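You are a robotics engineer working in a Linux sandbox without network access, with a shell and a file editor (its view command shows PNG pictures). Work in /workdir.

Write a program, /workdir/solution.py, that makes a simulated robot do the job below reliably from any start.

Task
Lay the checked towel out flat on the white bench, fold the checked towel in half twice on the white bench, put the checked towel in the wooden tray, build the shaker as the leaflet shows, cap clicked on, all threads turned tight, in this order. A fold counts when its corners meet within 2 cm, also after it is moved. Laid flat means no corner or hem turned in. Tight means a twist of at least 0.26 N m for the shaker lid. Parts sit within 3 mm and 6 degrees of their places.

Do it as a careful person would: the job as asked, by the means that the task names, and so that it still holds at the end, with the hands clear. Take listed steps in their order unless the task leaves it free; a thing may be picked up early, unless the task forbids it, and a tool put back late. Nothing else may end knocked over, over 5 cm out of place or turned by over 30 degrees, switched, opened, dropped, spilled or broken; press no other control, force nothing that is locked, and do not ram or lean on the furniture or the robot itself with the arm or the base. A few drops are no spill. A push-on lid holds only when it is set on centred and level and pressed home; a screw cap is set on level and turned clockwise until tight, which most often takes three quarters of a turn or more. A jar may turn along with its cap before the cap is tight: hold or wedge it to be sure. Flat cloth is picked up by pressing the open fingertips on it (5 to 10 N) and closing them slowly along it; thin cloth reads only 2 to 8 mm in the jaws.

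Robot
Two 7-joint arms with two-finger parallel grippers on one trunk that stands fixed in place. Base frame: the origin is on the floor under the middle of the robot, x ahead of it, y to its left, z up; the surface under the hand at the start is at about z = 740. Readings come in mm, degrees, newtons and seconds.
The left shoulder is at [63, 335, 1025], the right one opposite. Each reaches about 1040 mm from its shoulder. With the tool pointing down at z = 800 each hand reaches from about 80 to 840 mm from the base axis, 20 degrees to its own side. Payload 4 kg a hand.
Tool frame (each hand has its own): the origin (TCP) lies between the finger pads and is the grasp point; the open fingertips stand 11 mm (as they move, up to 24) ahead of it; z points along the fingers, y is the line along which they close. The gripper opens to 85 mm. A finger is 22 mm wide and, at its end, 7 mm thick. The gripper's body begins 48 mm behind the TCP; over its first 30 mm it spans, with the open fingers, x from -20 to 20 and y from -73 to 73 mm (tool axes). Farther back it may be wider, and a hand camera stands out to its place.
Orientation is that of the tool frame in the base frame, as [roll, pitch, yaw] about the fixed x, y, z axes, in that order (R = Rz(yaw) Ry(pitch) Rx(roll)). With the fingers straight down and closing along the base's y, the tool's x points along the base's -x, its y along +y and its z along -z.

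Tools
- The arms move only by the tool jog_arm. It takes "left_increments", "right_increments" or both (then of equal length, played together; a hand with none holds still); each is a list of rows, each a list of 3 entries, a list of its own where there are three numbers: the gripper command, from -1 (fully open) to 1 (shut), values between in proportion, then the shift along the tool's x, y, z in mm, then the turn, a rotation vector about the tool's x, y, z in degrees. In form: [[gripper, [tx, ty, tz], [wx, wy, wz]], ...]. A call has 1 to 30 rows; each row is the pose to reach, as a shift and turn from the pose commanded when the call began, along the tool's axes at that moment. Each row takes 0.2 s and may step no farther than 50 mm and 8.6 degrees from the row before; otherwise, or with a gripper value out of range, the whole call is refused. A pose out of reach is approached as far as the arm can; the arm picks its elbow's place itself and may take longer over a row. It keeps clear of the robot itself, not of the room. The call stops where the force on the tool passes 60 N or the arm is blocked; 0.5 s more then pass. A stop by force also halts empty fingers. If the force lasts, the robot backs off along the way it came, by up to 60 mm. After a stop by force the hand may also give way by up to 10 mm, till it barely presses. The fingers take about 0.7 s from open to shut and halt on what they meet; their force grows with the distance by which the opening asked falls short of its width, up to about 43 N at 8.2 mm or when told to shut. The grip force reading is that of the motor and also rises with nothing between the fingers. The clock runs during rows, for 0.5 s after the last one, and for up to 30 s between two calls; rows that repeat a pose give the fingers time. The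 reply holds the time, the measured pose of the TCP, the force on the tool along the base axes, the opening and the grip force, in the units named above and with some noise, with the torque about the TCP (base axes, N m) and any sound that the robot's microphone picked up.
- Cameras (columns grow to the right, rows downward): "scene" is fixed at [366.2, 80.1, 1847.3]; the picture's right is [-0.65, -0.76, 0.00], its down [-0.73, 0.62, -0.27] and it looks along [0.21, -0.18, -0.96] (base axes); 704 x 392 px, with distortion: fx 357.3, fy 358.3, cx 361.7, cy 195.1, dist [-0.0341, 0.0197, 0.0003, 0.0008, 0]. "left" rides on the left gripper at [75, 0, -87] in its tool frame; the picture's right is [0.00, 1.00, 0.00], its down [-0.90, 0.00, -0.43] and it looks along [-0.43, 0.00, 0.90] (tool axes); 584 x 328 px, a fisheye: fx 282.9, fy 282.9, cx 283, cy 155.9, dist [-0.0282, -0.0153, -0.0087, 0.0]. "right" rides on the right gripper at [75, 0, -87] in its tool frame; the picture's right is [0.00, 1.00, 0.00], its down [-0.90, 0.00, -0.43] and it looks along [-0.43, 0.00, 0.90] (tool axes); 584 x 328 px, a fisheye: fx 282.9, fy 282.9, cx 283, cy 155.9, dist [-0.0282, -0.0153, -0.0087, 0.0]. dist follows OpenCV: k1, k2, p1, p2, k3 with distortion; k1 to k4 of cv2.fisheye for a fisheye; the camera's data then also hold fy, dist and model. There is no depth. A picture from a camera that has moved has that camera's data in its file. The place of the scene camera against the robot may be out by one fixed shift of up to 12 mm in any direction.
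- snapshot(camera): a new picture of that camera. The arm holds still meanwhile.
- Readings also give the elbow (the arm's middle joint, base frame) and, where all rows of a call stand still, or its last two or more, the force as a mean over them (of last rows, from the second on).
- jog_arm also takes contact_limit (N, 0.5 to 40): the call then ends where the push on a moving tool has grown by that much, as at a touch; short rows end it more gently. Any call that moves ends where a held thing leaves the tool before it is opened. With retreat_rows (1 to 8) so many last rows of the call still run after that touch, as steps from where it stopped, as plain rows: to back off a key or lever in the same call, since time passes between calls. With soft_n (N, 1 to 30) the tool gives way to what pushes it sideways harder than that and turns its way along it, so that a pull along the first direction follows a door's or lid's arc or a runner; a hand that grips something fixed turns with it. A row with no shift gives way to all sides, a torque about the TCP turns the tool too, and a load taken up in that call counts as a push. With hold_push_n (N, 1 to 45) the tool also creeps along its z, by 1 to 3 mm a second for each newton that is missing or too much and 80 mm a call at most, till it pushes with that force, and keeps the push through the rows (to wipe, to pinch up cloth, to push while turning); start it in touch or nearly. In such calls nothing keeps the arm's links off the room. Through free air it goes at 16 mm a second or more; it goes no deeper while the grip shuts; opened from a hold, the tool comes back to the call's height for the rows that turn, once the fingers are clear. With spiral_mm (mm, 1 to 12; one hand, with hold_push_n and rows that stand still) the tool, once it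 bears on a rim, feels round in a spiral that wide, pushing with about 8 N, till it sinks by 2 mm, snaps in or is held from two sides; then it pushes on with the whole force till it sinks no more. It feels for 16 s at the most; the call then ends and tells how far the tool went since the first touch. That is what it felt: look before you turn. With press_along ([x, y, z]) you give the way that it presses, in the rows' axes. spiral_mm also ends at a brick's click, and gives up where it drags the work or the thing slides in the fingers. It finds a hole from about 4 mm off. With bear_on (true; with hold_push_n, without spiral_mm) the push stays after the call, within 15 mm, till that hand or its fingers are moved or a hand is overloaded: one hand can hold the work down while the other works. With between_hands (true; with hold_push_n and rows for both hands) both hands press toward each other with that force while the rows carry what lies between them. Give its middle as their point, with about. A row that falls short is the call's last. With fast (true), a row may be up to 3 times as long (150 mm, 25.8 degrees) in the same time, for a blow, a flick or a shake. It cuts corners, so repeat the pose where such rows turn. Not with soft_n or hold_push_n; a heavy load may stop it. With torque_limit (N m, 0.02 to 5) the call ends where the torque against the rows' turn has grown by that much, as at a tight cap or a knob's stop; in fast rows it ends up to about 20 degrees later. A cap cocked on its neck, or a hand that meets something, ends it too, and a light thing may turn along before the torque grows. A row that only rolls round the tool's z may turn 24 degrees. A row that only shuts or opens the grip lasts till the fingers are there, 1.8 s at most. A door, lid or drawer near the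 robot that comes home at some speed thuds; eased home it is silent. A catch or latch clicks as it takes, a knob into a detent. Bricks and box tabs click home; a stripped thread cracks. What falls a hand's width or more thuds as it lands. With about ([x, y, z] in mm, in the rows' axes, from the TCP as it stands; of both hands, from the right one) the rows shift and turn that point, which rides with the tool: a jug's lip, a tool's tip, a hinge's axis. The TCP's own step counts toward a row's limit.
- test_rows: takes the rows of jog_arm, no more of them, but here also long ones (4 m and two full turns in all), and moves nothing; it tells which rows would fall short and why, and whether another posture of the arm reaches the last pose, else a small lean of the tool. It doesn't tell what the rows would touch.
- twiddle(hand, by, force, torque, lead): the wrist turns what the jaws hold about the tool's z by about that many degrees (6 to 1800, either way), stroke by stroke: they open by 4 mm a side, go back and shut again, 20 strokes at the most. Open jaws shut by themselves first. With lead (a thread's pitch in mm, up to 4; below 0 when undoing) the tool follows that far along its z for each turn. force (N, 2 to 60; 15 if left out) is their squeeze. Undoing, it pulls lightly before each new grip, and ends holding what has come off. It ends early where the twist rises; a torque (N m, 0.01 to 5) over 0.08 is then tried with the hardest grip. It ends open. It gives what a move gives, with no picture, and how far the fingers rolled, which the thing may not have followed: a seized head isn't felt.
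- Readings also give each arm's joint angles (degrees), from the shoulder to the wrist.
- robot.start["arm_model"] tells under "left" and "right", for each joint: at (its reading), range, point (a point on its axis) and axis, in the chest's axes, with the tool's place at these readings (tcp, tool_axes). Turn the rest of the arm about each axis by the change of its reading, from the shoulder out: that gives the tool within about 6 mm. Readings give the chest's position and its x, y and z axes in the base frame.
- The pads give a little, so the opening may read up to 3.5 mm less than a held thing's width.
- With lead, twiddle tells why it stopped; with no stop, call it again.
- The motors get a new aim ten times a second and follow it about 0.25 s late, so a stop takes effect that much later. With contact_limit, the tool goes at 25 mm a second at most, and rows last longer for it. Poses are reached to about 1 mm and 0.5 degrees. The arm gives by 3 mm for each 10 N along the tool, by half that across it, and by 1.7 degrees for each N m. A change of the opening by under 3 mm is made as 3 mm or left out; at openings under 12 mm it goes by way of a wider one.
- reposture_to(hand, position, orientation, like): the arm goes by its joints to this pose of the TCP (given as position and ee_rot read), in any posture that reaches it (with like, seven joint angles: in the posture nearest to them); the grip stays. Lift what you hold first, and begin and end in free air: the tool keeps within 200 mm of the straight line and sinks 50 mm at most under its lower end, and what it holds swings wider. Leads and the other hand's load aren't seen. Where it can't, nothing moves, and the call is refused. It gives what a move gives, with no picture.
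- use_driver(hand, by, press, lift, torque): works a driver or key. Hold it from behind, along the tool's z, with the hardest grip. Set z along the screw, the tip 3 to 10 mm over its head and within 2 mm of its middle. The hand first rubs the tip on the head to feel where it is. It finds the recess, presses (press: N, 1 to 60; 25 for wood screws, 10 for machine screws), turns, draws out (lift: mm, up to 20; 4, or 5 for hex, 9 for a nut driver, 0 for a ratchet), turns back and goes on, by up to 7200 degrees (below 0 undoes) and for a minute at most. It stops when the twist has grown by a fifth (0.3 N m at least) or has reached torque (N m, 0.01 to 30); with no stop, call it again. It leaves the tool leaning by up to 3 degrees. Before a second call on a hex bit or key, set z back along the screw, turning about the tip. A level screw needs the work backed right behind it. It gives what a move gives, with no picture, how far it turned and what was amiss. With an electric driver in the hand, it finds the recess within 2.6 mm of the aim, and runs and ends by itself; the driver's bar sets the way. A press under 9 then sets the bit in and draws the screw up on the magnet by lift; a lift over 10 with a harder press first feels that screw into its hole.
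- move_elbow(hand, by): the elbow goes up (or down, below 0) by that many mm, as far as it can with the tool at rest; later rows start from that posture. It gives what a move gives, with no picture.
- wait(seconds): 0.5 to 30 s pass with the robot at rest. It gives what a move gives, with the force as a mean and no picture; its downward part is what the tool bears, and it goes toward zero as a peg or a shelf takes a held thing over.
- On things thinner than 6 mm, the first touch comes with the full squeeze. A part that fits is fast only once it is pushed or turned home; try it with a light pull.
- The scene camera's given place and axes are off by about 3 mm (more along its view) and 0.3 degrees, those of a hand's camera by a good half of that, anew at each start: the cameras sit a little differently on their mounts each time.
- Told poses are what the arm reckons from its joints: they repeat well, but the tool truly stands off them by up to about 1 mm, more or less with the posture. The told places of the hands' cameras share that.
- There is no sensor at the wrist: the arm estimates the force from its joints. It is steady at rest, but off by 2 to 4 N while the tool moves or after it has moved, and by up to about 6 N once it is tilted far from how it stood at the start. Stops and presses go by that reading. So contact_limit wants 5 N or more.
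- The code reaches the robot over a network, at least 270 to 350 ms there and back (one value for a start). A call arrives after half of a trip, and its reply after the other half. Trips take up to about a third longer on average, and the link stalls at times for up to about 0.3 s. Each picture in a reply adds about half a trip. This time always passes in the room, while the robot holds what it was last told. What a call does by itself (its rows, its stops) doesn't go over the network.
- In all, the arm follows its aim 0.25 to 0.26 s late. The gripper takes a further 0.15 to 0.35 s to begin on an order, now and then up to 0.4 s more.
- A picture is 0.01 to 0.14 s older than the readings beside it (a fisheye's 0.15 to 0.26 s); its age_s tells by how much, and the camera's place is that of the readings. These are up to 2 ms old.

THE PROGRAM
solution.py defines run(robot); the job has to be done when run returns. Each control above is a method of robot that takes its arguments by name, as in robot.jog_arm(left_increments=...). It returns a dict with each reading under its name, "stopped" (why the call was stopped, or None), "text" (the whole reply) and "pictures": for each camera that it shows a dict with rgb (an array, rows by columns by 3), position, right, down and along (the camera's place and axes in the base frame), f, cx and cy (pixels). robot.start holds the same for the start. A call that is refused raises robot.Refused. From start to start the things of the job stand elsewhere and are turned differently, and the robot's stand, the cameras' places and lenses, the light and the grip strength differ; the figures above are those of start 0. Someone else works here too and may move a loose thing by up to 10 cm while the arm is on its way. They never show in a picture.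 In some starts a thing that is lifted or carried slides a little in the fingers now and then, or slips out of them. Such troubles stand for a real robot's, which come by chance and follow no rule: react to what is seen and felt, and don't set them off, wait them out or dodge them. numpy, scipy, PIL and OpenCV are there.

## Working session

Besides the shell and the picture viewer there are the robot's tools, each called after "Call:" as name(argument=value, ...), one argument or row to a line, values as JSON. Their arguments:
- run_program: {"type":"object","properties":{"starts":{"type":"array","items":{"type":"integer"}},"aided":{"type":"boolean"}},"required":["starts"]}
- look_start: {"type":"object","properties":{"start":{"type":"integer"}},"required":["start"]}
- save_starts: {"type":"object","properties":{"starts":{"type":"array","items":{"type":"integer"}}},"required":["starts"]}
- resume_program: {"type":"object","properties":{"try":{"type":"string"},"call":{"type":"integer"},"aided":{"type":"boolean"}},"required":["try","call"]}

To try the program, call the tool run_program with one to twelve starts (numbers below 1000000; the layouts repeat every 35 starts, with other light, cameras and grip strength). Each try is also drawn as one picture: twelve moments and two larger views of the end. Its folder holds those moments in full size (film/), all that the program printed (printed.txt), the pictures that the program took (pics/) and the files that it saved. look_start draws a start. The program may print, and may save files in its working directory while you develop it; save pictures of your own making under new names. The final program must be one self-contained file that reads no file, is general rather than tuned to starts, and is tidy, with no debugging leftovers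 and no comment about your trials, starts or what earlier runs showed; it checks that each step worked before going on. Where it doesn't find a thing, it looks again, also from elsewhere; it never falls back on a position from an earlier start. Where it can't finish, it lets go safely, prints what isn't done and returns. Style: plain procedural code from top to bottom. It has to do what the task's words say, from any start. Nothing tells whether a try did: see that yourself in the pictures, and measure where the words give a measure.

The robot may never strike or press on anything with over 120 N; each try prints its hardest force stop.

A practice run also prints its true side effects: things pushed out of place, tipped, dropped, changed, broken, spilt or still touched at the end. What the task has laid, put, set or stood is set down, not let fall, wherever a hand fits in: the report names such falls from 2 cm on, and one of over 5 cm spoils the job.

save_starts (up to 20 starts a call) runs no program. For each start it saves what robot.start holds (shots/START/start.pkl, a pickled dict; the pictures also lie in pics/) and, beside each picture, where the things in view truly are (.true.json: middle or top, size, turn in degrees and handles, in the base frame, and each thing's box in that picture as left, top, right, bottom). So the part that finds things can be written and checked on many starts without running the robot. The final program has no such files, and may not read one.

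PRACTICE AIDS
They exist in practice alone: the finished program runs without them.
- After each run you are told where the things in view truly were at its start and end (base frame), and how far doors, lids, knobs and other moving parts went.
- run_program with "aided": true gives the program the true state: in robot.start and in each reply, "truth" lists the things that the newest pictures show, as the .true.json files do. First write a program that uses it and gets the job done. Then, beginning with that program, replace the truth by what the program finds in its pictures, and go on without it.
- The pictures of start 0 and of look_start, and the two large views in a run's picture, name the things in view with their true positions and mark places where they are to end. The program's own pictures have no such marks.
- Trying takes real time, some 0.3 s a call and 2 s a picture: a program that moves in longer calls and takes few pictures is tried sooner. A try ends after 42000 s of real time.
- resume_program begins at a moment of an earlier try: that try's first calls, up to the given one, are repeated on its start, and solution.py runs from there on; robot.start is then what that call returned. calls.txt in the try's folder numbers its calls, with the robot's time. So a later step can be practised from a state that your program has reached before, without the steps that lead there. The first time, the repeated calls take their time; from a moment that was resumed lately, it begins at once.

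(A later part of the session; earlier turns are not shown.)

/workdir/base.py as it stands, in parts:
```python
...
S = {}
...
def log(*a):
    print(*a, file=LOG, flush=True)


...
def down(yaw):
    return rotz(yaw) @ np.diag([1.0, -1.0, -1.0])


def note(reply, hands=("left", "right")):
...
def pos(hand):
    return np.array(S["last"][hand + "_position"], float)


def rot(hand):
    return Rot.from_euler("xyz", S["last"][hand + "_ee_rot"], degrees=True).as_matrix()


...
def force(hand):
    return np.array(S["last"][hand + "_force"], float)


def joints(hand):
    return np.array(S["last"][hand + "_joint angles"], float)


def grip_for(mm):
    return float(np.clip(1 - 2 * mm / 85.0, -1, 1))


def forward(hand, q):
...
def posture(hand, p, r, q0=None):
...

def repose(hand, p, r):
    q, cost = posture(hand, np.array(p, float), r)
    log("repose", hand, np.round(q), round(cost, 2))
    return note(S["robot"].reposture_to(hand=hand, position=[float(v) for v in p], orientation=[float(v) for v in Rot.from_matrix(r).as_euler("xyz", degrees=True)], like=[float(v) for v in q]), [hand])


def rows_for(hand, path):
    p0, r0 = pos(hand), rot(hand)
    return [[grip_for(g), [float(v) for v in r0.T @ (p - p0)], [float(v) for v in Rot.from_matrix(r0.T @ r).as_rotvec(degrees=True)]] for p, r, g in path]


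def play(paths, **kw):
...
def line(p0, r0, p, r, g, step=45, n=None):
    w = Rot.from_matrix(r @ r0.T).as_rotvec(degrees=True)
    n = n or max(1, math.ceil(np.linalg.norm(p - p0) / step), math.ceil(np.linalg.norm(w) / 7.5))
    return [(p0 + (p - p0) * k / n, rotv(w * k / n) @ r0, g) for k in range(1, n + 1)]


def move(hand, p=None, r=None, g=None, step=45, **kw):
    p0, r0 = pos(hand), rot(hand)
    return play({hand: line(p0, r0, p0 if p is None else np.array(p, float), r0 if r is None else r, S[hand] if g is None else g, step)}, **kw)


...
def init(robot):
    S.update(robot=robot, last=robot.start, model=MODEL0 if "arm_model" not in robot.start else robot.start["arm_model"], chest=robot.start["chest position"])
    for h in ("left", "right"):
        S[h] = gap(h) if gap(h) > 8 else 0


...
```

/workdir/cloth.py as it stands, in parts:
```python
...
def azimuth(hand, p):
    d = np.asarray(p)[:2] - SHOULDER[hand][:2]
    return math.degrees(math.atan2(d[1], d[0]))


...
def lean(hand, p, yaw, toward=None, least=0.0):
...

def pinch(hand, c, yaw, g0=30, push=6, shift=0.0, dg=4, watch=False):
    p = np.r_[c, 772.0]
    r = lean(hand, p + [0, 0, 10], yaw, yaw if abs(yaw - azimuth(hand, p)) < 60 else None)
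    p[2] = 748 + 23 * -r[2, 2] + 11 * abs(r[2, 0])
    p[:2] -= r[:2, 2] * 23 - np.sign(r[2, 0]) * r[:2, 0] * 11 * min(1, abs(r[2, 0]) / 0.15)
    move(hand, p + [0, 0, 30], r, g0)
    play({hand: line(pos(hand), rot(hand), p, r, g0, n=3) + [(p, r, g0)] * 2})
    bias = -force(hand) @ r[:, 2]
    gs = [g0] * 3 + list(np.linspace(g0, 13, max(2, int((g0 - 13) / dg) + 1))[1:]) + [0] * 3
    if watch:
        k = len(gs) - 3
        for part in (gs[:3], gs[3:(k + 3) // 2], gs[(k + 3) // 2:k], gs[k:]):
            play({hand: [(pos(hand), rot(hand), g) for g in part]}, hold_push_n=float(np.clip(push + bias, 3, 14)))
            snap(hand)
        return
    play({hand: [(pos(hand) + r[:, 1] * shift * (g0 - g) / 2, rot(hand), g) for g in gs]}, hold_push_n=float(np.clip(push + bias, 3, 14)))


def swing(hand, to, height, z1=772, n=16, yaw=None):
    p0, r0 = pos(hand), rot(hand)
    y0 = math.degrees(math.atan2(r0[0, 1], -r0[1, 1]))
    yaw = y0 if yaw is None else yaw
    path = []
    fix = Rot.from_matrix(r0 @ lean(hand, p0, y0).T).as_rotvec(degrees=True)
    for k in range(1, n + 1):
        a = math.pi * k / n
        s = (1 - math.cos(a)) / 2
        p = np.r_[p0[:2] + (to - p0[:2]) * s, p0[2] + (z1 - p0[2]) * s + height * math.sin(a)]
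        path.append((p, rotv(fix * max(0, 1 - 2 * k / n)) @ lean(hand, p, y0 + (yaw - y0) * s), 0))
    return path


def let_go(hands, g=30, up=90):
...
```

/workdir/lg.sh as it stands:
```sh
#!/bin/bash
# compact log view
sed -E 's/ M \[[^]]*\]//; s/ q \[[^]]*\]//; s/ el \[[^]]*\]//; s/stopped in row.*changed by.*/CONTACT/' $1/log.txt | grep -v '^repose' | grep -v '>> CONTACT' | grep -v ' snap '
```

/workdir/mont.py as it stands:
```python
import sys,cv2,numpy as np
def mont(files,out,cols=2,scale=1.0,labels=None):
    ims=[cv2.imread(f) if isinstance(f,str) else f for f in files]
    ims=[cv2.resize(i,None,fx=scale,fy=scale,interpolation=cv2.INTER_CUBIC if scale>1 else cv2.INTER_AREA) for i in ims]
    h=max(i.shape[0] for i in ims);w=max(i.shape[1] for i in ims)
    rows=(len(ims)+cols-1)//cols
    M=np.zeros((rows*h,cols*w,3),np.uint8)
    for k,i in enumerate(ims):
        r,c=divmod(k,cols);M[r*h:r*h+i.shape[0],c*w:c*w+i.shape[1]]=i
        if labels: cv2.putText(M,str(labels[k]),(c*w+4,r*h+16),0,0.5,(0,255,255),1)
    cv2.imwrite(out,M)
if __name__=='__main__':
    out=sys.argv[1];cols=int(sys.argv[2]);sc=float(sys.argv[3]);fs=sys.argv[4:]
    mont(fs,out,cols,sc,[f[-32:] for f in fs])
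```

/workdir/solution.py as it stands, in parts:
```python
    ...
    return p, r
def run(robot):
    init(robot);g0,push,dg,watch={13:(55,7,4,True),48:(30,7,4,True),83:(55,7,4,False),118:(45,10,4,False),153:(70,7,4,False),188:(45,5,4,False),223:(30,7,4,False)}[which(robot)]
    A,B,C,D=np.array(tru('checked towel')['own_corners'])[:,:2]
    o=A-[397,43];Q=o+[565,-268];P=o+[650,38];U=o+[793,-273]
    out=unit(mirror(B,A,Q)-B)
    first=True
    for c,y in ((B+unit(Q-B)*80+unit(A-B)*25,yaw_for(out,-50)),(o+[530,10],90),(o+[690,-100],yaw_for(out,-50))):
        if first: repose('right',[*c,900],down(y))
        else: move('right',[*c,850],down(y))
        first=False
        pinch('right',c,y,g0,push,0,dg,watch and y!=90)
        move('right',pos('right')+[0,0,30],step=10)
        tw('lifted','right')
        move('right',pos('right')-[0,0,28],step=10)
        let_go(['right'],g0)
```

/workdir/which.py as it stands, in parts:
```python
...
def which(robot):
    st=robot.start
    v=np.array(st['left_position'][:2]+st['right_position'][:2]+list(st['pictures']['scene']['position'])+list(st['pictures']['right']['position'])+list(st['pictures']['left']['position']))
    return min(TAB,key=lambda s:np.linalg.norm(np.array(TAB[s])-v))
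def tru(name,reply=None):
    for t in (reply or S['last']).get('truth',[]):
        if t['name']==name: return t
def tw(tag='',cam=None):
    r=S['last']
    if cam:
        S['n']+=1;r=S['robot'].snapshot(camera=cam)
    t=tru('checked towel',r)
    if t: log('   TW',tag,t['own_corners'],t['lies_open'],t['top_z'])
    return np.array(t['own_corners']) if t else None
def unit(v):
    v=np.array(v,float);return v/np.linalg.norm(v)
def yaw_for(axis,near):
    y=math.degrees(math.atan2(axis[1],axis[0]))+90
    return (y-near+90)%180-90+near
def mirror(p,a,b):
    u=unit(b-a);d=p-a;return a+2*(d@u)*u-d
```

View /tmp/m.png

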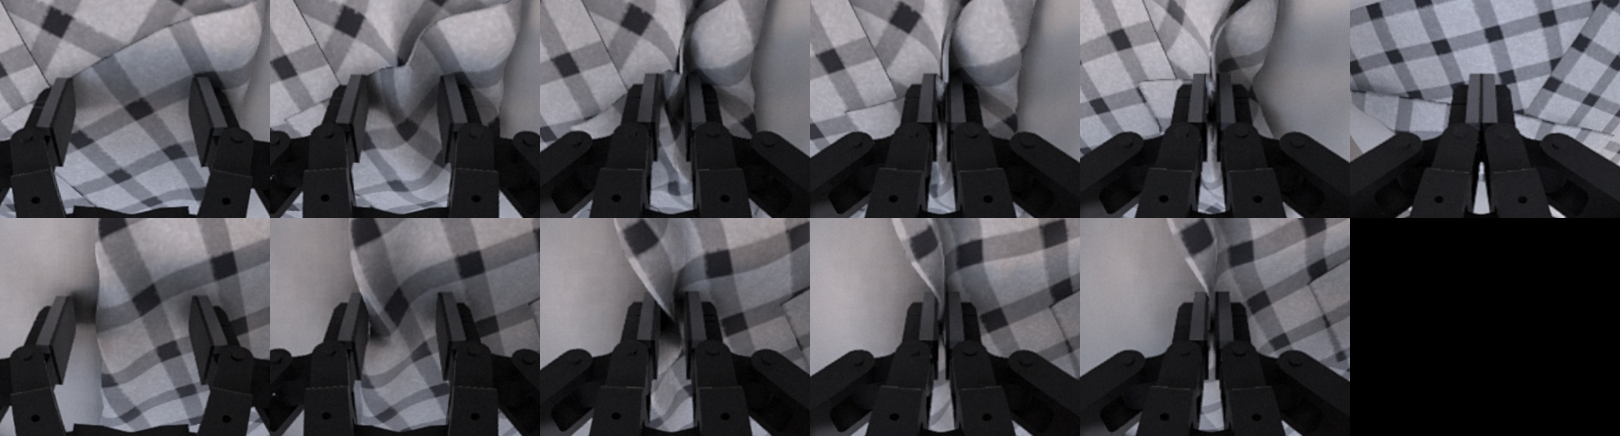

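```bash
cd /workdir
python3 - <<'E'
s=open('/workdir/base.py').read()
a=s.index('def repose(');b=s.index('def rows_for')
s=s[:a]+'''def by_joints(hand, q, p=None, r=None):
    if p is None:
        p, r, _ = forward(hand, q)
    return note(S["robot"].reposture_to(hand=hand, position=[float(v) for v in p], orientation=[float(v) for v in Rot.from_matrix(r).as_euler("xyz", degrees=True)], like=[float(v) for v in q]), [hand])


def repose(hand, p, r):
    p = np.array(p, float)
    q, cost = posture(hand, p, r)
    q0 = joints(hand)
    log("repose", hand, np.round(q), round(cost, 2))
    n = math.ceil(np.abs(q - q0)[:3].max() / 45)
    for k in range(1, n):
        by_joints(hand, q0 + (q - q0) * k / n)
    return by_joints(hand, q, p, r)


def roll(hand, deg):
    n = math.ceil(abs(deg) / 23)
    note(S["robot"].jog_arm(**{hand + "_increments": [[grip_for(S[hand]), [0, 0, 0], [0, 0, deg * k / n]] for k in range(1, n + 1)]}), [hand])


def go(hand, p, r, g=None):
    p = np.array(p, float)
    q, cost = posture(hand, p, r)
    w = Rot.from_matrix(rot(hand).T @ r).as_matrix()
    twist = math.degrees(math.atan2(w[1, 0] - w[0, 1], w[0, 0] + w[1, 1]))
    sign = np.sign(np.dot(S["model"][hand]["axis"][6], S["model"][hand]["tool_axes"][2]))
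    want = (q[6] - joints(hand)[6]) * sign
    twist += 360 * round((want - twist) / 360)
    if abs(twist) > 20:
        q7 = np.clip(joints(hand)[6] + twist * sign, -150, 150)
        roll(hand, float((q7 - joints(hand)[6]) * sign))
    move(hand, p, r, g)
    if abs(joints(hand)[2] - q[2]) > 25:
        repose(hand, p, r)


def tip_reach(g):
    return math.sqrt(57 ** 2 - (g / 2 - 5.5) ** 2) - 33


'''+s[b:]
s=s.replace("n = n or max(1, math.ceil(np.linalg.norm(p - p0) / step), math.ceil(np.linalg.norm(w) / 7.5))","n = max(n or 1, math.ceil(np.linalg.norm(p - p0) / step), math.ceil(np.linalg.norm(w) / 7.5))")
s+='''

def run(robot):
    init(robot)
    try:
        main(robot)
    except Exception:
        import traceback
        log(traceback.format_exc())
        print("EXC", traceback.format_exc()[-200:])
'''
open('/workdir/base.py','w').write(s)
s=open('/workdir/cloth.py').read()
a=s.index('def pinch(');b=s.index('def swing')
s=s[:a]+'''def touch_pose(hand, c, yaw, g, least=0.0):
    p = np.r_[c, 782.0]
    r = lean(hand, p, yaw, yaw if math.cos(math.radians(yaw - azimuth(hand, p))) > 0 else yaw + 180, least)
    p[2] = 747 + tip_reach(g) * -r[2, 2] + 11 * abs(r[2, 0])
    p[:2] -= r[:2, 2] * tip_reach(g) - np.sign(r[2, 0]) * r[:2, 0] * 11 * min(1, abs(r[2, 0]) / 0.15)
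    return p, r


def slide_fingers(hand, c, yaw, g0, g1, push, still=None):
    p, r = touch_pose(hand, c, yaw, g0)
    go(hand, p + [0, 0, 45], r, g0)
    play({hand: line(pos(hand), rot(hand), p, r, g0, n=3) + [(p, r, g0)] * 2})
    bias = -force(hand) @ r[:, 2]
    gs = [g0] * 3 + list(np.linspace(g0, g1, max(2, int(abs(g0 - g1) / 5) + 1))[1:])
    side = np.zeros(3) if still is None else r[:, 1] * np.sign(r[:2, 1] @ still)
    play({hand: [(pos(hand) + side * (g0 - g) / 2 + r[:, 2] * (tip_reach(g0) - tip_reach(g)), rot(hand), g) for g in gs]}, hold_push_n=float(np.clip(push + bias, 3, 14)))


def pinch(hand, c, yaw, g0=50, push=6, still=None):
    slide_fingers(hand, c, yaw, g0, 13, push, still)
    play({hand: [(pos(hand), rot(hand), 0)] * 2})


def pin(hand, c, yaw, push=12):
    p, r = touch_pose(hand, c, yaw, 0)
    go(hand, p + [0, 0, 45], r, 0)
    move(hand, p, r)
    play({hand: [(pos(hand), rot(hand), 0)] * 3}, hold_push_n=push, bear_on=True)


'''+s[b:]
s+='''

def park(hand):
    go(hand, [400, 330 if hand == "left" else -330, 1050], down(0))


def tidy():
    repose("right", [480, -330, 1080], down(100 if joints("right")[6] > 0 else -100))
    repose("left", [430, 250, 1080], down(-100 if joints("left")[6] > 0 else 100))
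'''
open('/workdir/cloth.py','w').write(s)
E
cat > t6.py <<'E'
def main(robot):
    v={13:0,48:1,2:1,1:0}[which(robot)]
    A,B,C,D=np.array(tru('checked towel')['own_corners'])[:,:2]
    o=A-[397,43];Q=o+[565,-268];P=o+[650,38];U=o+[793,-273]
    out=unit(mirror(B,A,Q)-B);B1=o+[398,-270];D1=o+[835,41]
    tidy()
    if v==0:
        for k in range(5):
            out=unit(B1-B)
            slide_fingers('right',B+out*6,yaw_for(out,-50),20,85,6,-out)
            move('right',pos('right')+[0,0,110])
            B=tw('spread B','right')[1,:2]
            if np.linalg.norm(B-B1)<35: break
        park('right')
        D=tw('','scene')[3,:2]
        for k in range(2):
            out=unit(D1-D)
            slide_fingers('left',D+out*6,yaw_for(out,-50),20,85,6,-out)
            move('left',pos('left')+[0,0,110])
            D=tw('spread D','left')[3,:2]
        return
    pin('left',o+[625,5],-60)
    d=unit([-0.55,-0.83])
    c=B+unit([-.97,-.24])*10+d*22
    pinch('right',c,yaw_for(d,-50),45,6,d)
    tw('pinched','right')
    move('left',pos('left')+[0,0,120])
    to=B1-unit(B1-B)*15
    play({'right':swing('right',to,np.linalg.norm(to-c)*0.3)})
    let_go(['right'])
    D=tw('B out','right')[3,:2]
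    out=unit(D1-D)
    pin('right',D-out*130,-50)
    c=D+out*30
    pinch('left',c,yaw_for(out,-50),45,6,out)
    move('right',pos('right')+[0,-50,120])
    tw('pinched','left')
    to=D1-out*25
    play({'left':swing('left',to,np.linalg.norm(to-c)*0.33,n=20)})
    let_go(['left'])
    park('left');park('right')
    tw('flat','scene')
E
cat base.py which.py cloth.py t6.py > solution.py
```

```text
(no output)
```

Call:
run_program(
  starts=[13,48,2,1],
  aided=true,
)

```text
start 13: the program ran to its end; ended at 95 s after 46 calls; force stops 0; side effects: none; picture: runs/010_start13/film.png
truly, at the start (base frame, mm): checked towel middle [504.0, -120.0, 743.0], its own corners [[297.0, 43.0, 744.0], [536.0, -129.0, 743.0], [673.0, -298.0, 741.0], [438.0, -103.0, 742.0]], 57% lying open; white bench top [630.0, 210.0, 740.0], turned -90.0 degrees; linen tray top [523.0, 216.0, 746.0], turned -93.0 degrees; shaker bottle middle [707.0, -437.0, 769.0], turned 82.0 degrees; wire mixing ball middle [370.0, -318.0, 768.0], turned -90.0 degrees; strainer middle [631.0, -365.0, 759.0], turned 91.0 degrees; carry ring middle [458.0, -402.0, 752.0], turned -90.0 degrees; shaker lid middle [362.0, -402.0, 767.0], turned -90.0 degrees; spout cap middle [296.0, -473.0, 750.0], turned -153.0 degrees; wooden tray middle [523.0, 216.0, 752.0], turned -93.0 degrees; grey draining board middle [460.0, -360.0, 746.0], turned -90.0 degrees
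truly, at the end (base frame, mm): checked towel middle [396.0, -161.0, 735.0], its own corners [[266.0, 7.0, 659.0], [264.0, -293.0, 647.0], [595.0, -275.0, 742.0], [375.0, -121.0, 742.0]], 54% lying open; white bench top [630.0, 210.0, 740.0], turned -90.0 degrees; linen tray top [523.0, 216.0, 746.0], turned -93.0 degrees; shaker bottle middle [707.0, -437.0, 769.0], turned 82.0 degrees; wire mixing ball middle [370.0, -318.0, 768.0], turned -90.0 degrees; strainer middle [631.0, -365.0, 759.0], turned 91.0 degrees; carry ring middle [458.0, -402.0, 752.0], turned -90.0 degrees; shaker lid middle [362.0, -402.0, 767.0], turned -90.0 degrees; spout cap middle [296.0, -473.0, 750.0], turned -153.0 degrees; grey draining board middle [460.0, -360.0, 746.0], turned -90.0 degrees; wooden tray middle [523.0, 216.0, 752.0], turned -93.0 degrees; shaker leaflet middle [826.0, -210.0, 873.0], turned -96.0 degrees

start 48: the program ran to its end; ended at 114 s after 47 calls; force stops 0; side effects: none; picture: runs/010_start48/film.png
truly, at the start (base frame, mm): checked towel middle [504.0, -120.0, 743.0], its own corners [[297.0, 43.0, 744.0], [536.0, -129.0, 743.0], [673.0, -298.0, 741.0], [438.0, -103.0, 742.0]], 57% lying open; white bench top [630.0, 210.0, 740.0], turned -90.0 degrees; linen tray top [523.0, 216.0, 746.0], turned -93.0 degrees; shaker bottle middle [707.0, -437.0, 769.0], turned 82.0 degrees; wire mixing ball middle [370.0, -318.0, 768.0], turned -90.0 degrees; strainer middle [631.0, -365.0, 759.0], turned 91.0 degrees; carry ring middle [458.0, -402.0, 752.0], turned -90.0 degrees; shaker lid middle [362.0, -402.0, 767.0], turned -90.0 degrees; spout cap middle [296.0, -473.0, 750.0], turned -153.0 degrees; wooden tray middle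 [523.0, 216.0, 752.0], turned -93.0 degrees; grey draining board middle [460.0, -360.0, 746.0], turned -90.0 degrees
truly, at the end (base frame, mm): checked towel middle [634.0, -54.0, 747.0], its own corners [[511.0, 105.0, 764.0], [754.0, 12.0, 741.0], [726.0, -253.0, 741.0], [706.0, 16.0, 742.0]], 46% lying open; white bench top [630.0, 210.0, 740.0], turned -90.0 degrees; linen tray top [523.0, 216.0, 746.0], turned -93.0 degrees; shaker bottle middle [707.0, -437.0, 769.0], turned 82.0 degrees; wire mixing ball middle [370.0, -318.0, 768.0], turned -90.0 degrees; strainer middle [631.0, -365.0, 759.0], turned 91.0 degrees; carry ring middle [458.0, -402.0, 752.0], turned -90.0 degrees; shaker lid middle [362.0, -402.0, 767.0], turned -90.0 degrees; spout cap middle [296.0, -473.0, 750.0], turned -153.0 degrees; grey draining board middle [460.0, -360.0, 746.0], turned -90.0 degrees; pink t-shirt middle [471.0, 483.0, 773.0], its own corners (two of the hem, then the upper outer ends) [[466.0, 485.0, 768.0], [470.0, 457.0, 741.0], [489.0, 532.0, 741.0], [515.0, 384.0, 741.0]], the middle of its top edge [543.0, 473.0, 742.0], 18% lying open; wooden tray middle [523.0, 216.0, 752.0], turned -93.0 degrees

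start 2: the program ran to its end; ended at 87 s after 40 calls; force stops 0; side effects: none; picture: runs/010_start2/film.png
truly, at the start (base frame, mm): checked towel middle [604.0, -220.0, 743.0], its own corners [[397.0, -57.0, 744.0], [636.0, -229.0, 743.0], [773.0, -398.0, 741.0], [538.0, -203.0, 742.0]], 57% lying open; white bench top [730.0, 110.0, 740.0], turned -90.0 degrees; linen tray top [698.0, 138.0, 746.0], turned -99.0 degrees; shaker bottle middle [668.0, -516.0, 823.0], turned -124.0 degrees; wire mixing ball middle [470.0, -418.0, 768.0], turned -90.0 degrees; strainer middle [560.0, -418.0, 767.0], turned -90.0 degrees; carry ring middle [558.0, -502.0, 752.0], turned -90.0 degrees; shaker lid middle [427.0, -483.0, 767.0], turned -173.0 degrees; spout cap middle [472.0, -562.0, 750.0], turned -161.0 degrees; wooden tray middle [698.0, 138.0, 752.0], turned -99.0 degrees; grey draining board middle [560.0, -460.0, 746.0], turned -90.0 degrees
truly, at the end (base frame, mm): checked towel middle [633.0, -194.0, 742.0], its own corners [[491.0, -25.0, 742.0], [490.0, -276.0, 750.0], [747.0, -346.0, 743.0], [804.0, -80.0, 742.0]], 82% lying open; white bench top [730.0, 110.0, 740.0], turned -90.0 degrees; linen tray top [698.0, 138.0, 746.0], turned -99.0 degrees; shaker bottle middle [668.0, -516.0, 823.0], turned -124.0 degrees; wire mixing ball middle [470.0, -418.0, 768.0], turned -90.0 degrees; strainer middle [560.0, -418.0, 767.0], turned -90.0 degrees; carry ring middle [558.0, -502.0, 752.0], turned -90.0 degrees; shaker lid middle [427.0, -483.0, 767.0], turned -173.0 degrees; spout cap middle [472.0, -562.0, 750.0], turned -161.0 degrees; pink t-shirt middle [571.0, 383.0, 773.0], its own corners (two of the hem, then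 the upper outer ends) [[566.0, 385.0, 768.0], [570.0, 357.0, 741.0], [589.0, 432.0, 741.0], [615.0, 284.0, 741.0]], the middle of its top edge [643.0, 373.0, 742.0], 18% lying open; grey draining board middle [560.0, -460.0, 746.0], turned -90.0 degrees

start 1: the program ran to its end; ended at 98 s after 47 calls; force stops 0; side effects: none; picture: runs/010_start1/film.png
truly, at the start (base frame, mm): checked towel middle [604.0, -120.0, 743.0], its own corners [[397.0, 43.0, 744.0], [636.0, -129.0, 743.0], [773.0, -298.0, 741.0], [538.0, -103.0, 742.0]], 57% lying open; white bench top [730.0, 210.0, 740.0], turned -90.0 degrees; linen tray top [607.0, 223.0, 746.0], turned -98.0 degrees; shaker bottle middle [650.0, -398.0, 823.0], turned -90.0 degrees; wire mixing ball middle [470.0, -318.0, 768.0], turned -90.0 degrees; strainer middle [560.0, -318.0, 767.0], turned -90.0 degrees; carry ring middle [558.0, -402.0, 752.0], turned -90.0 degrees; shaker lid middle [446.0, -442.0, 765.0], turned -126.0 degrees; spout cap middle [748.0, -433.0, 750.0], turned 161.0 degrees; grey draining board middle [560.0, -360.0, 746.0], turned -90.0 degrees
truly, at the end (base frame, mm): checked towel middle [530.0, -137.0, 741.0], its own corners [[367.0, 26.0, 694.0], [327.0, -243.0, 746.0], [721.0, -300.0, 745.0], [524.0, -91.0, 742.0]], 67% lying open; white bench top [730.0, 210.0, 740.0], turned -90.0 degrees; linen tray top [607.0, 223.0, 746.0], turned -98.0 degrees; shaker bottle middle [650.0, -398.0, 823.0], turned -90.0 degrees; wire mixing ball middle [470.0, -318.0, 768.0], turned -90.0 degrees; strainer middle [560.0, -318.0, 767.0], turned -90.0 degrees; carry ring middle [558.0, -402.0, 752.0], turned -90.0 degrees; shaker lid middle [446.0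, -442.0, 765.0], turned -126.0 degrees; spout cap middle [748.0, -433.0, 750.0], turned 161.0 degrees; grey draining board middle [560.0, -360.0, 746.0], turned -90.0 degrees; wooden tray middle [607.0, 223.0, 752.0], turned -98.0 degrees; shaker leaflet middle [938.0, -220.0, 873.0], turned -84.0 degrees
```

```bash
cd /workdir; for s in 13 1 48 2; do echo == $s; ./lg.sh runs/010_start$s | grep -E 'TW|>>|gap [0-9]\.[0-9] [0-9]|Err' | grep -v 'gap 0.0 3.*zzz' | sed -E 's/\.0,/,/g; s/\.0\]/]/g' | cut -c1-125 | awk '/TW/||/>>/||/Err/{print;next}{split($0,a,"gap");if(a[2]+0>0.2)print}' ; done; python3 - <<'E'
import glob,cv2
from mont import mont
fs=sorted(glob.glob('runs/010_start1/pics/*right.png'))[1:6]+sorted(glob.glob('runs/010_start1/pics/*scene.png'))[1:2]
mont(fs,'/tmp/m.png',3,0.75)
E
```

```text
== 13
   TW spread B [[279, 36, 741], [490, -152, 743], [648, -304, 741], [399, -122, 742]] 0.55 764.0
   TW spread B [[277, 33, 741], [454, -190, 745], [641, -301, 741], [384, -133, 747]] 0.52 776.0
   TW spread B [[266, 30, 743], [407, -217, 742], [638, -298, 741], [380, -135, 742]] 0.55 772.0
   TW spread B [[270, 6, 688], [356, -228, 742], [615, -291, 743], [354, -147, 742]] 0.54 774.0
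   TW spread B [[275, -42, 610], [238, -236, 702], [582, -279, 742], [298, -177, 745]] 0.45 773.0
   TW  [[275, -42, 610], [243, -235, 701], [582, -279, 742], [298, -177, 745]] 0.45 773.0
    >> stopped in row 3 (left hand): the held thing left the tool; the commanded pose is now the measured one
   TW spread D [[273, -34, 613], [260, -224, 696], [581, -279, 741], [341, -155, 742]] 0.46 773.0
   TW spread D [[266, 7, 659], [272, -293, 646], [595, -275, 742], [375, -121, 742]] 0.54 772.0
== 1
   TW spread B [[396, 44, 743], [587, -174, 746], [760, -305, 741], [520, -111, 742]] 0.58 770.0
   TW spread B [[393, 43, 741], [550, -204, 742], [753, -309, 741], [519, -114, 742]] 0.61 768.0
   TW spread B [[368, 32, 741], [505, -232, 744], [744, -309, 741], [496, -122, 742]] 0.62 764.0
    >> stopped in row 3 (right hand): the held thing left the tool; the commanded pose is now the measured one
   TW spread B [[370, 23, 708], [446, -228, 742], [729, -304, 753], [478, -126, 742]] 0.64 768.0
   TW spread B [[375, -18, 642], [328, -265, 699], [709, -287, 743], [434, -150, 742]] 0.55 764.0
   TW  [[380, -18, 643], [327, -270, 698], [709, -287, 743], [434, -150, 742]] 0.55 764.0
   TW spread D [[368, -8, 655], [329, -261, 701], [713, -293, 743], [473, -118, 742]] 0.6 760.0
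   TW spread D [[367, 26, 694], [327, -242, 746], [721, -300, 745], [524, -91, 742]] 0.67 764.0
== 48
    >> the right forearm leant on something, up to 31 N
    >> stops so far: 1
    >> stopped (right hand): the arm was blocked (forearm on something outside); the commanded pose is now the measured one
    >> the right forearm leant on something, up to 63 N
    >> hardest press of base, trunk or arm so far: 62 N
    >> stops so far: 2
    >> stopped (right hand): the arm was blocked (forearm on something outside); the commanded pose is now the measured one
    >> the right forearm leant on something, up to 70 N
    >> hardest press of base, trunk or arm so far: 69 N
    >> stops so far: 3
    >> stopped (right hand): the arm was blocked (forearm on something outside); the commanded pose is now the measured one
    >> the right forearm leant on something, up to 26 N
    >> hardest press of base, trunk or arm so far: 69 N
    >> stops so far: 3
    >> the right forearm leant on something, up to 11 N
    >> hardest press of base, trunk or arm so far: 69 N
    >> stops so far: 3
    >> the right forearm leant on something, up to 11 N
    >> hardest press of base, trunk or arm so far: 69 N
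    >> stops so far: 3
    >> the right forearm leant on something, up to 9 N
    >> hardest press of base, trunk or arm so far: 69 N
    >> stops so far: 3
    >> the right forearm leant on something, up to 10 N
    >> hardest press of base, trunk or arm so far: 69 N
    >> stops so far: 3
    >> the right forearm leant on something, up to 59 N
    >> hardest press of base, trunk or arm so far: 69 N
    >> stops so far: 4
    >> stopped in row 2 (right hand): the arm was blocked (forearm on something outside); the commanded pose is now the measu
    >> right hand out of reach, approached as far as the arm can: row 13 (row 13: joint 6, 7 at its end (1 is at the shoulder
    >> the right forearm leant on something, up to 32 N
    >> hardest press of base, trunk or arm so far: 69 N
    >> stops so far: 4
    >> the right forearm leant on something, up to 63 N
    >> hardest press of base, trunk or arm so far: 69 N
    >> stops so far: 5
    >> stopped (right hand): the arm was blocked (forearm on something outside); the commanded pose is now the measured one
    >> the right forearm leant on something, up to 68 N
    >> hardest press of base, trunk or arm so far: 69 N
    >> stops so far: 6
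    >> stopped (right hand): the arm was blocked (forearm on something outside); the commanded pose is now the measured one
    >> the right forearm leant on something, up to 69 N
    >> hardest press of base, trunk or arm so far: 69 N
    >> stops so far: 7
    >> stopped (right hand): the arm was blocked (forearm on something outside); the commanded pose is now the measured one
    >> right hand out of reach, approached as far as the arm can: row 13 (row 13: joint 6, 7 at its end (1 is at the shoulder
    >> hardest press of base, trunk or arm so far: 69 N
    >> stops so far: 7
    >> hardest press of base, trunk or arm so far: 69 N
    >> stops so far: 7
    >> hardest press of base, trunk or arm so far: 69 N
    >> stops so far: 7
   TW pinched [[297, 42, 743], [537, -129, 743], [673, -298, 741], [439, -102, 742]] 0.57 762.0
    >> hardest press of base, trunk or arm so far: 69 N
    >> stops so far: 7
    >> hardest press of base, trunk or arm so far: 69 N
    >> stops so far: 7
    >> hardest press of base, trunk or arm so far: 69 N
    >> stops so far: 7
    >> hardest press of base, trunk or arm so far: 69 N
    >> stops so far: 7
   TW B out [[297, 42, 743], [537, -129, 743], [673, -298, 741], [439, -102, 742]] 0.57 762.0
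    >> hardest press of base, trunk or arm so far: 69 N
    >> stops so far: 7
    >> hardest press of base, trunk or arm so far: 69 N
    >> stops so far: 7
    >> hardest press of base, trunk or arm so far: 69 N
    >> stops so far: 7
    >> hardest press of base, trunk or arm so far: 69 N
    >> stops so far: 7
    >> hardest press of base, trunk or arm so far: 69 N
    >> stops so far: 7
    >> hardest press of base, trunk or arm so far: 69 N
    >> stops so far: 7
    >> hardest press of base, trunk or arm so far: 69 N
    >> stops so far: 7
    >> hardest press of base, trunk or arm so far: 69 N
    >> stops so far: 7
    >> hardest press of base, trunk or arm so far: 69 N
    >> stops so far: 7
    >> hardest press of base, trunk or arm so far: 69 N
    >> stops so far: 7
    >> hardest press of base, trunk or arm so far: 69 N
    >> stops so far: 7
34 t 86.1 w456 l [479.5, -83.6, 767.1] [179.9, -0.2, -64.3] F [0.4, -0.5, 6.5] gap 4.5 5.5 
    >> hardest press of base, trunk or arm so far: 69 N
    >> stops so far: 7
    >> hardest press of base, trunk or arm so far: 69 N
    >> stops so far: 7
   TW pinched [[303, 35, 746], [544, -107, 745], [674, -299, 741], [469, -92, 741]] 0.51 770.0
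37 t 93.0 w516 l [712.7, 31.3, 768.5] [-178.2, -2.3, -64.5] F [0.2, 1.1, 0.8] gap 4.0 4.8 
    >> hardest press of base, trunk or arm so far: 69 N
    >> stops so far: 7
    >> hardest press of base, trunk or arm so far: 69 N
    >> stops so far: 7
    >> hardest press of base, trunk or arm so far: 69 N
    >> stops so far: 7
    >> hardest press of base, trunk or arm so far: 69 N
    >> stops so far: 7
    >> hardest press of base, trunk or arm so far: 69 N
    >> stops so far: 7
    >> hardest press of base, trunk or arm so far: 69 N
    >> stops so far: 7
    >> hardest press of base, trunk or arm so far: 69 N
    >> stops so far: 7
    >> hardest press of base, trunk or arm so far: 69 N
    >> stops so far: 7
    >> hardest press of base, trunk or arm so far: 69 N
    >> stops so far: 7
    >> hardest press of base, trunk or arm so far: 69 N
    >> stops so far: 7
   TW flat [[511, 105, 764], [754, 12, 741], [726, -253, 741], [706, 16, 742]] 0.46 780.0
== 2
14 t 31.7 w238 r [607.8, -263, 766.5] [-179.7, -0.1, -33.4] F [-1, 0.5, 8.3] gap 2.1 32.4 
   TW pinched [[410, -55, 756], [613, -249, 742], [775, -399, 741], [536, -203, 742]] 0.53 761.0
17 t 37.6 w299 r [408.7, -361.3, 769.5] [179.7, 0.1, -33.3] F [-2.4, 0.1, 4.9] gap 2.1 33.2 
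   TW B out [[416, -90, 743], [419, -332, 745], [734, -405, 742], [478, -229, 742]] 0.62 767.0
27 t 58.1 w442 l [520.9, -212, 766] [-179.9, -1.3, -64.7] F [-1.6, -0.4, 5.4] gap 2.9 4.7 
   TW pinched [[406, -86, 742], [428, -319, 742], [734, -404, 741], [509, -219, 741]] 0.61 766.0
30 t 65.0 w498 l [812.8, -67.3, 769.1] [-162.4, -22.7, -68] F [0.3, 0, 0.6] gap 2.9 4.4 
   TW flat [[491, -25, 742], [490, -276, 750], [747, -346, 743], [804, -80, 742]] 0.82 771.0
```

View /tmp/m.png

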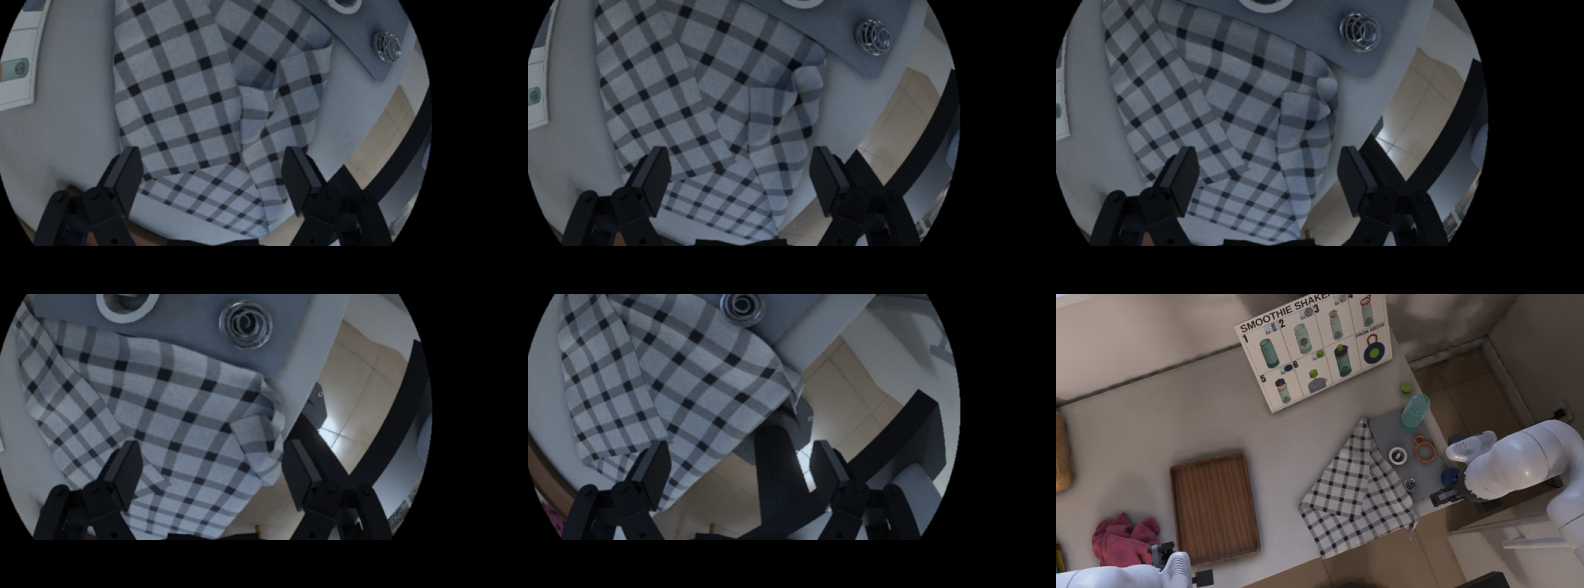

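```bash
cd /workdir; ls; ls runs
```

```text
base.py
cloth.py
lg.sh
lib0.py
mkwhich.py
mont.py
pics
runs
shots
solution.py
start0
t1.py
t2.py
t3.py
t4.py
t5.py
t6.py
which.py
003_start1
004_start1
005_start1
006_start0
006_start1
006_start3
006_start6
007_start0
007_start1
007_start13
007_start2
009_start118
009_start13
009_start153
009_start188
009_start223
009_start48
009_start83
010_start1
010_start13
010_start2
010_start48
```

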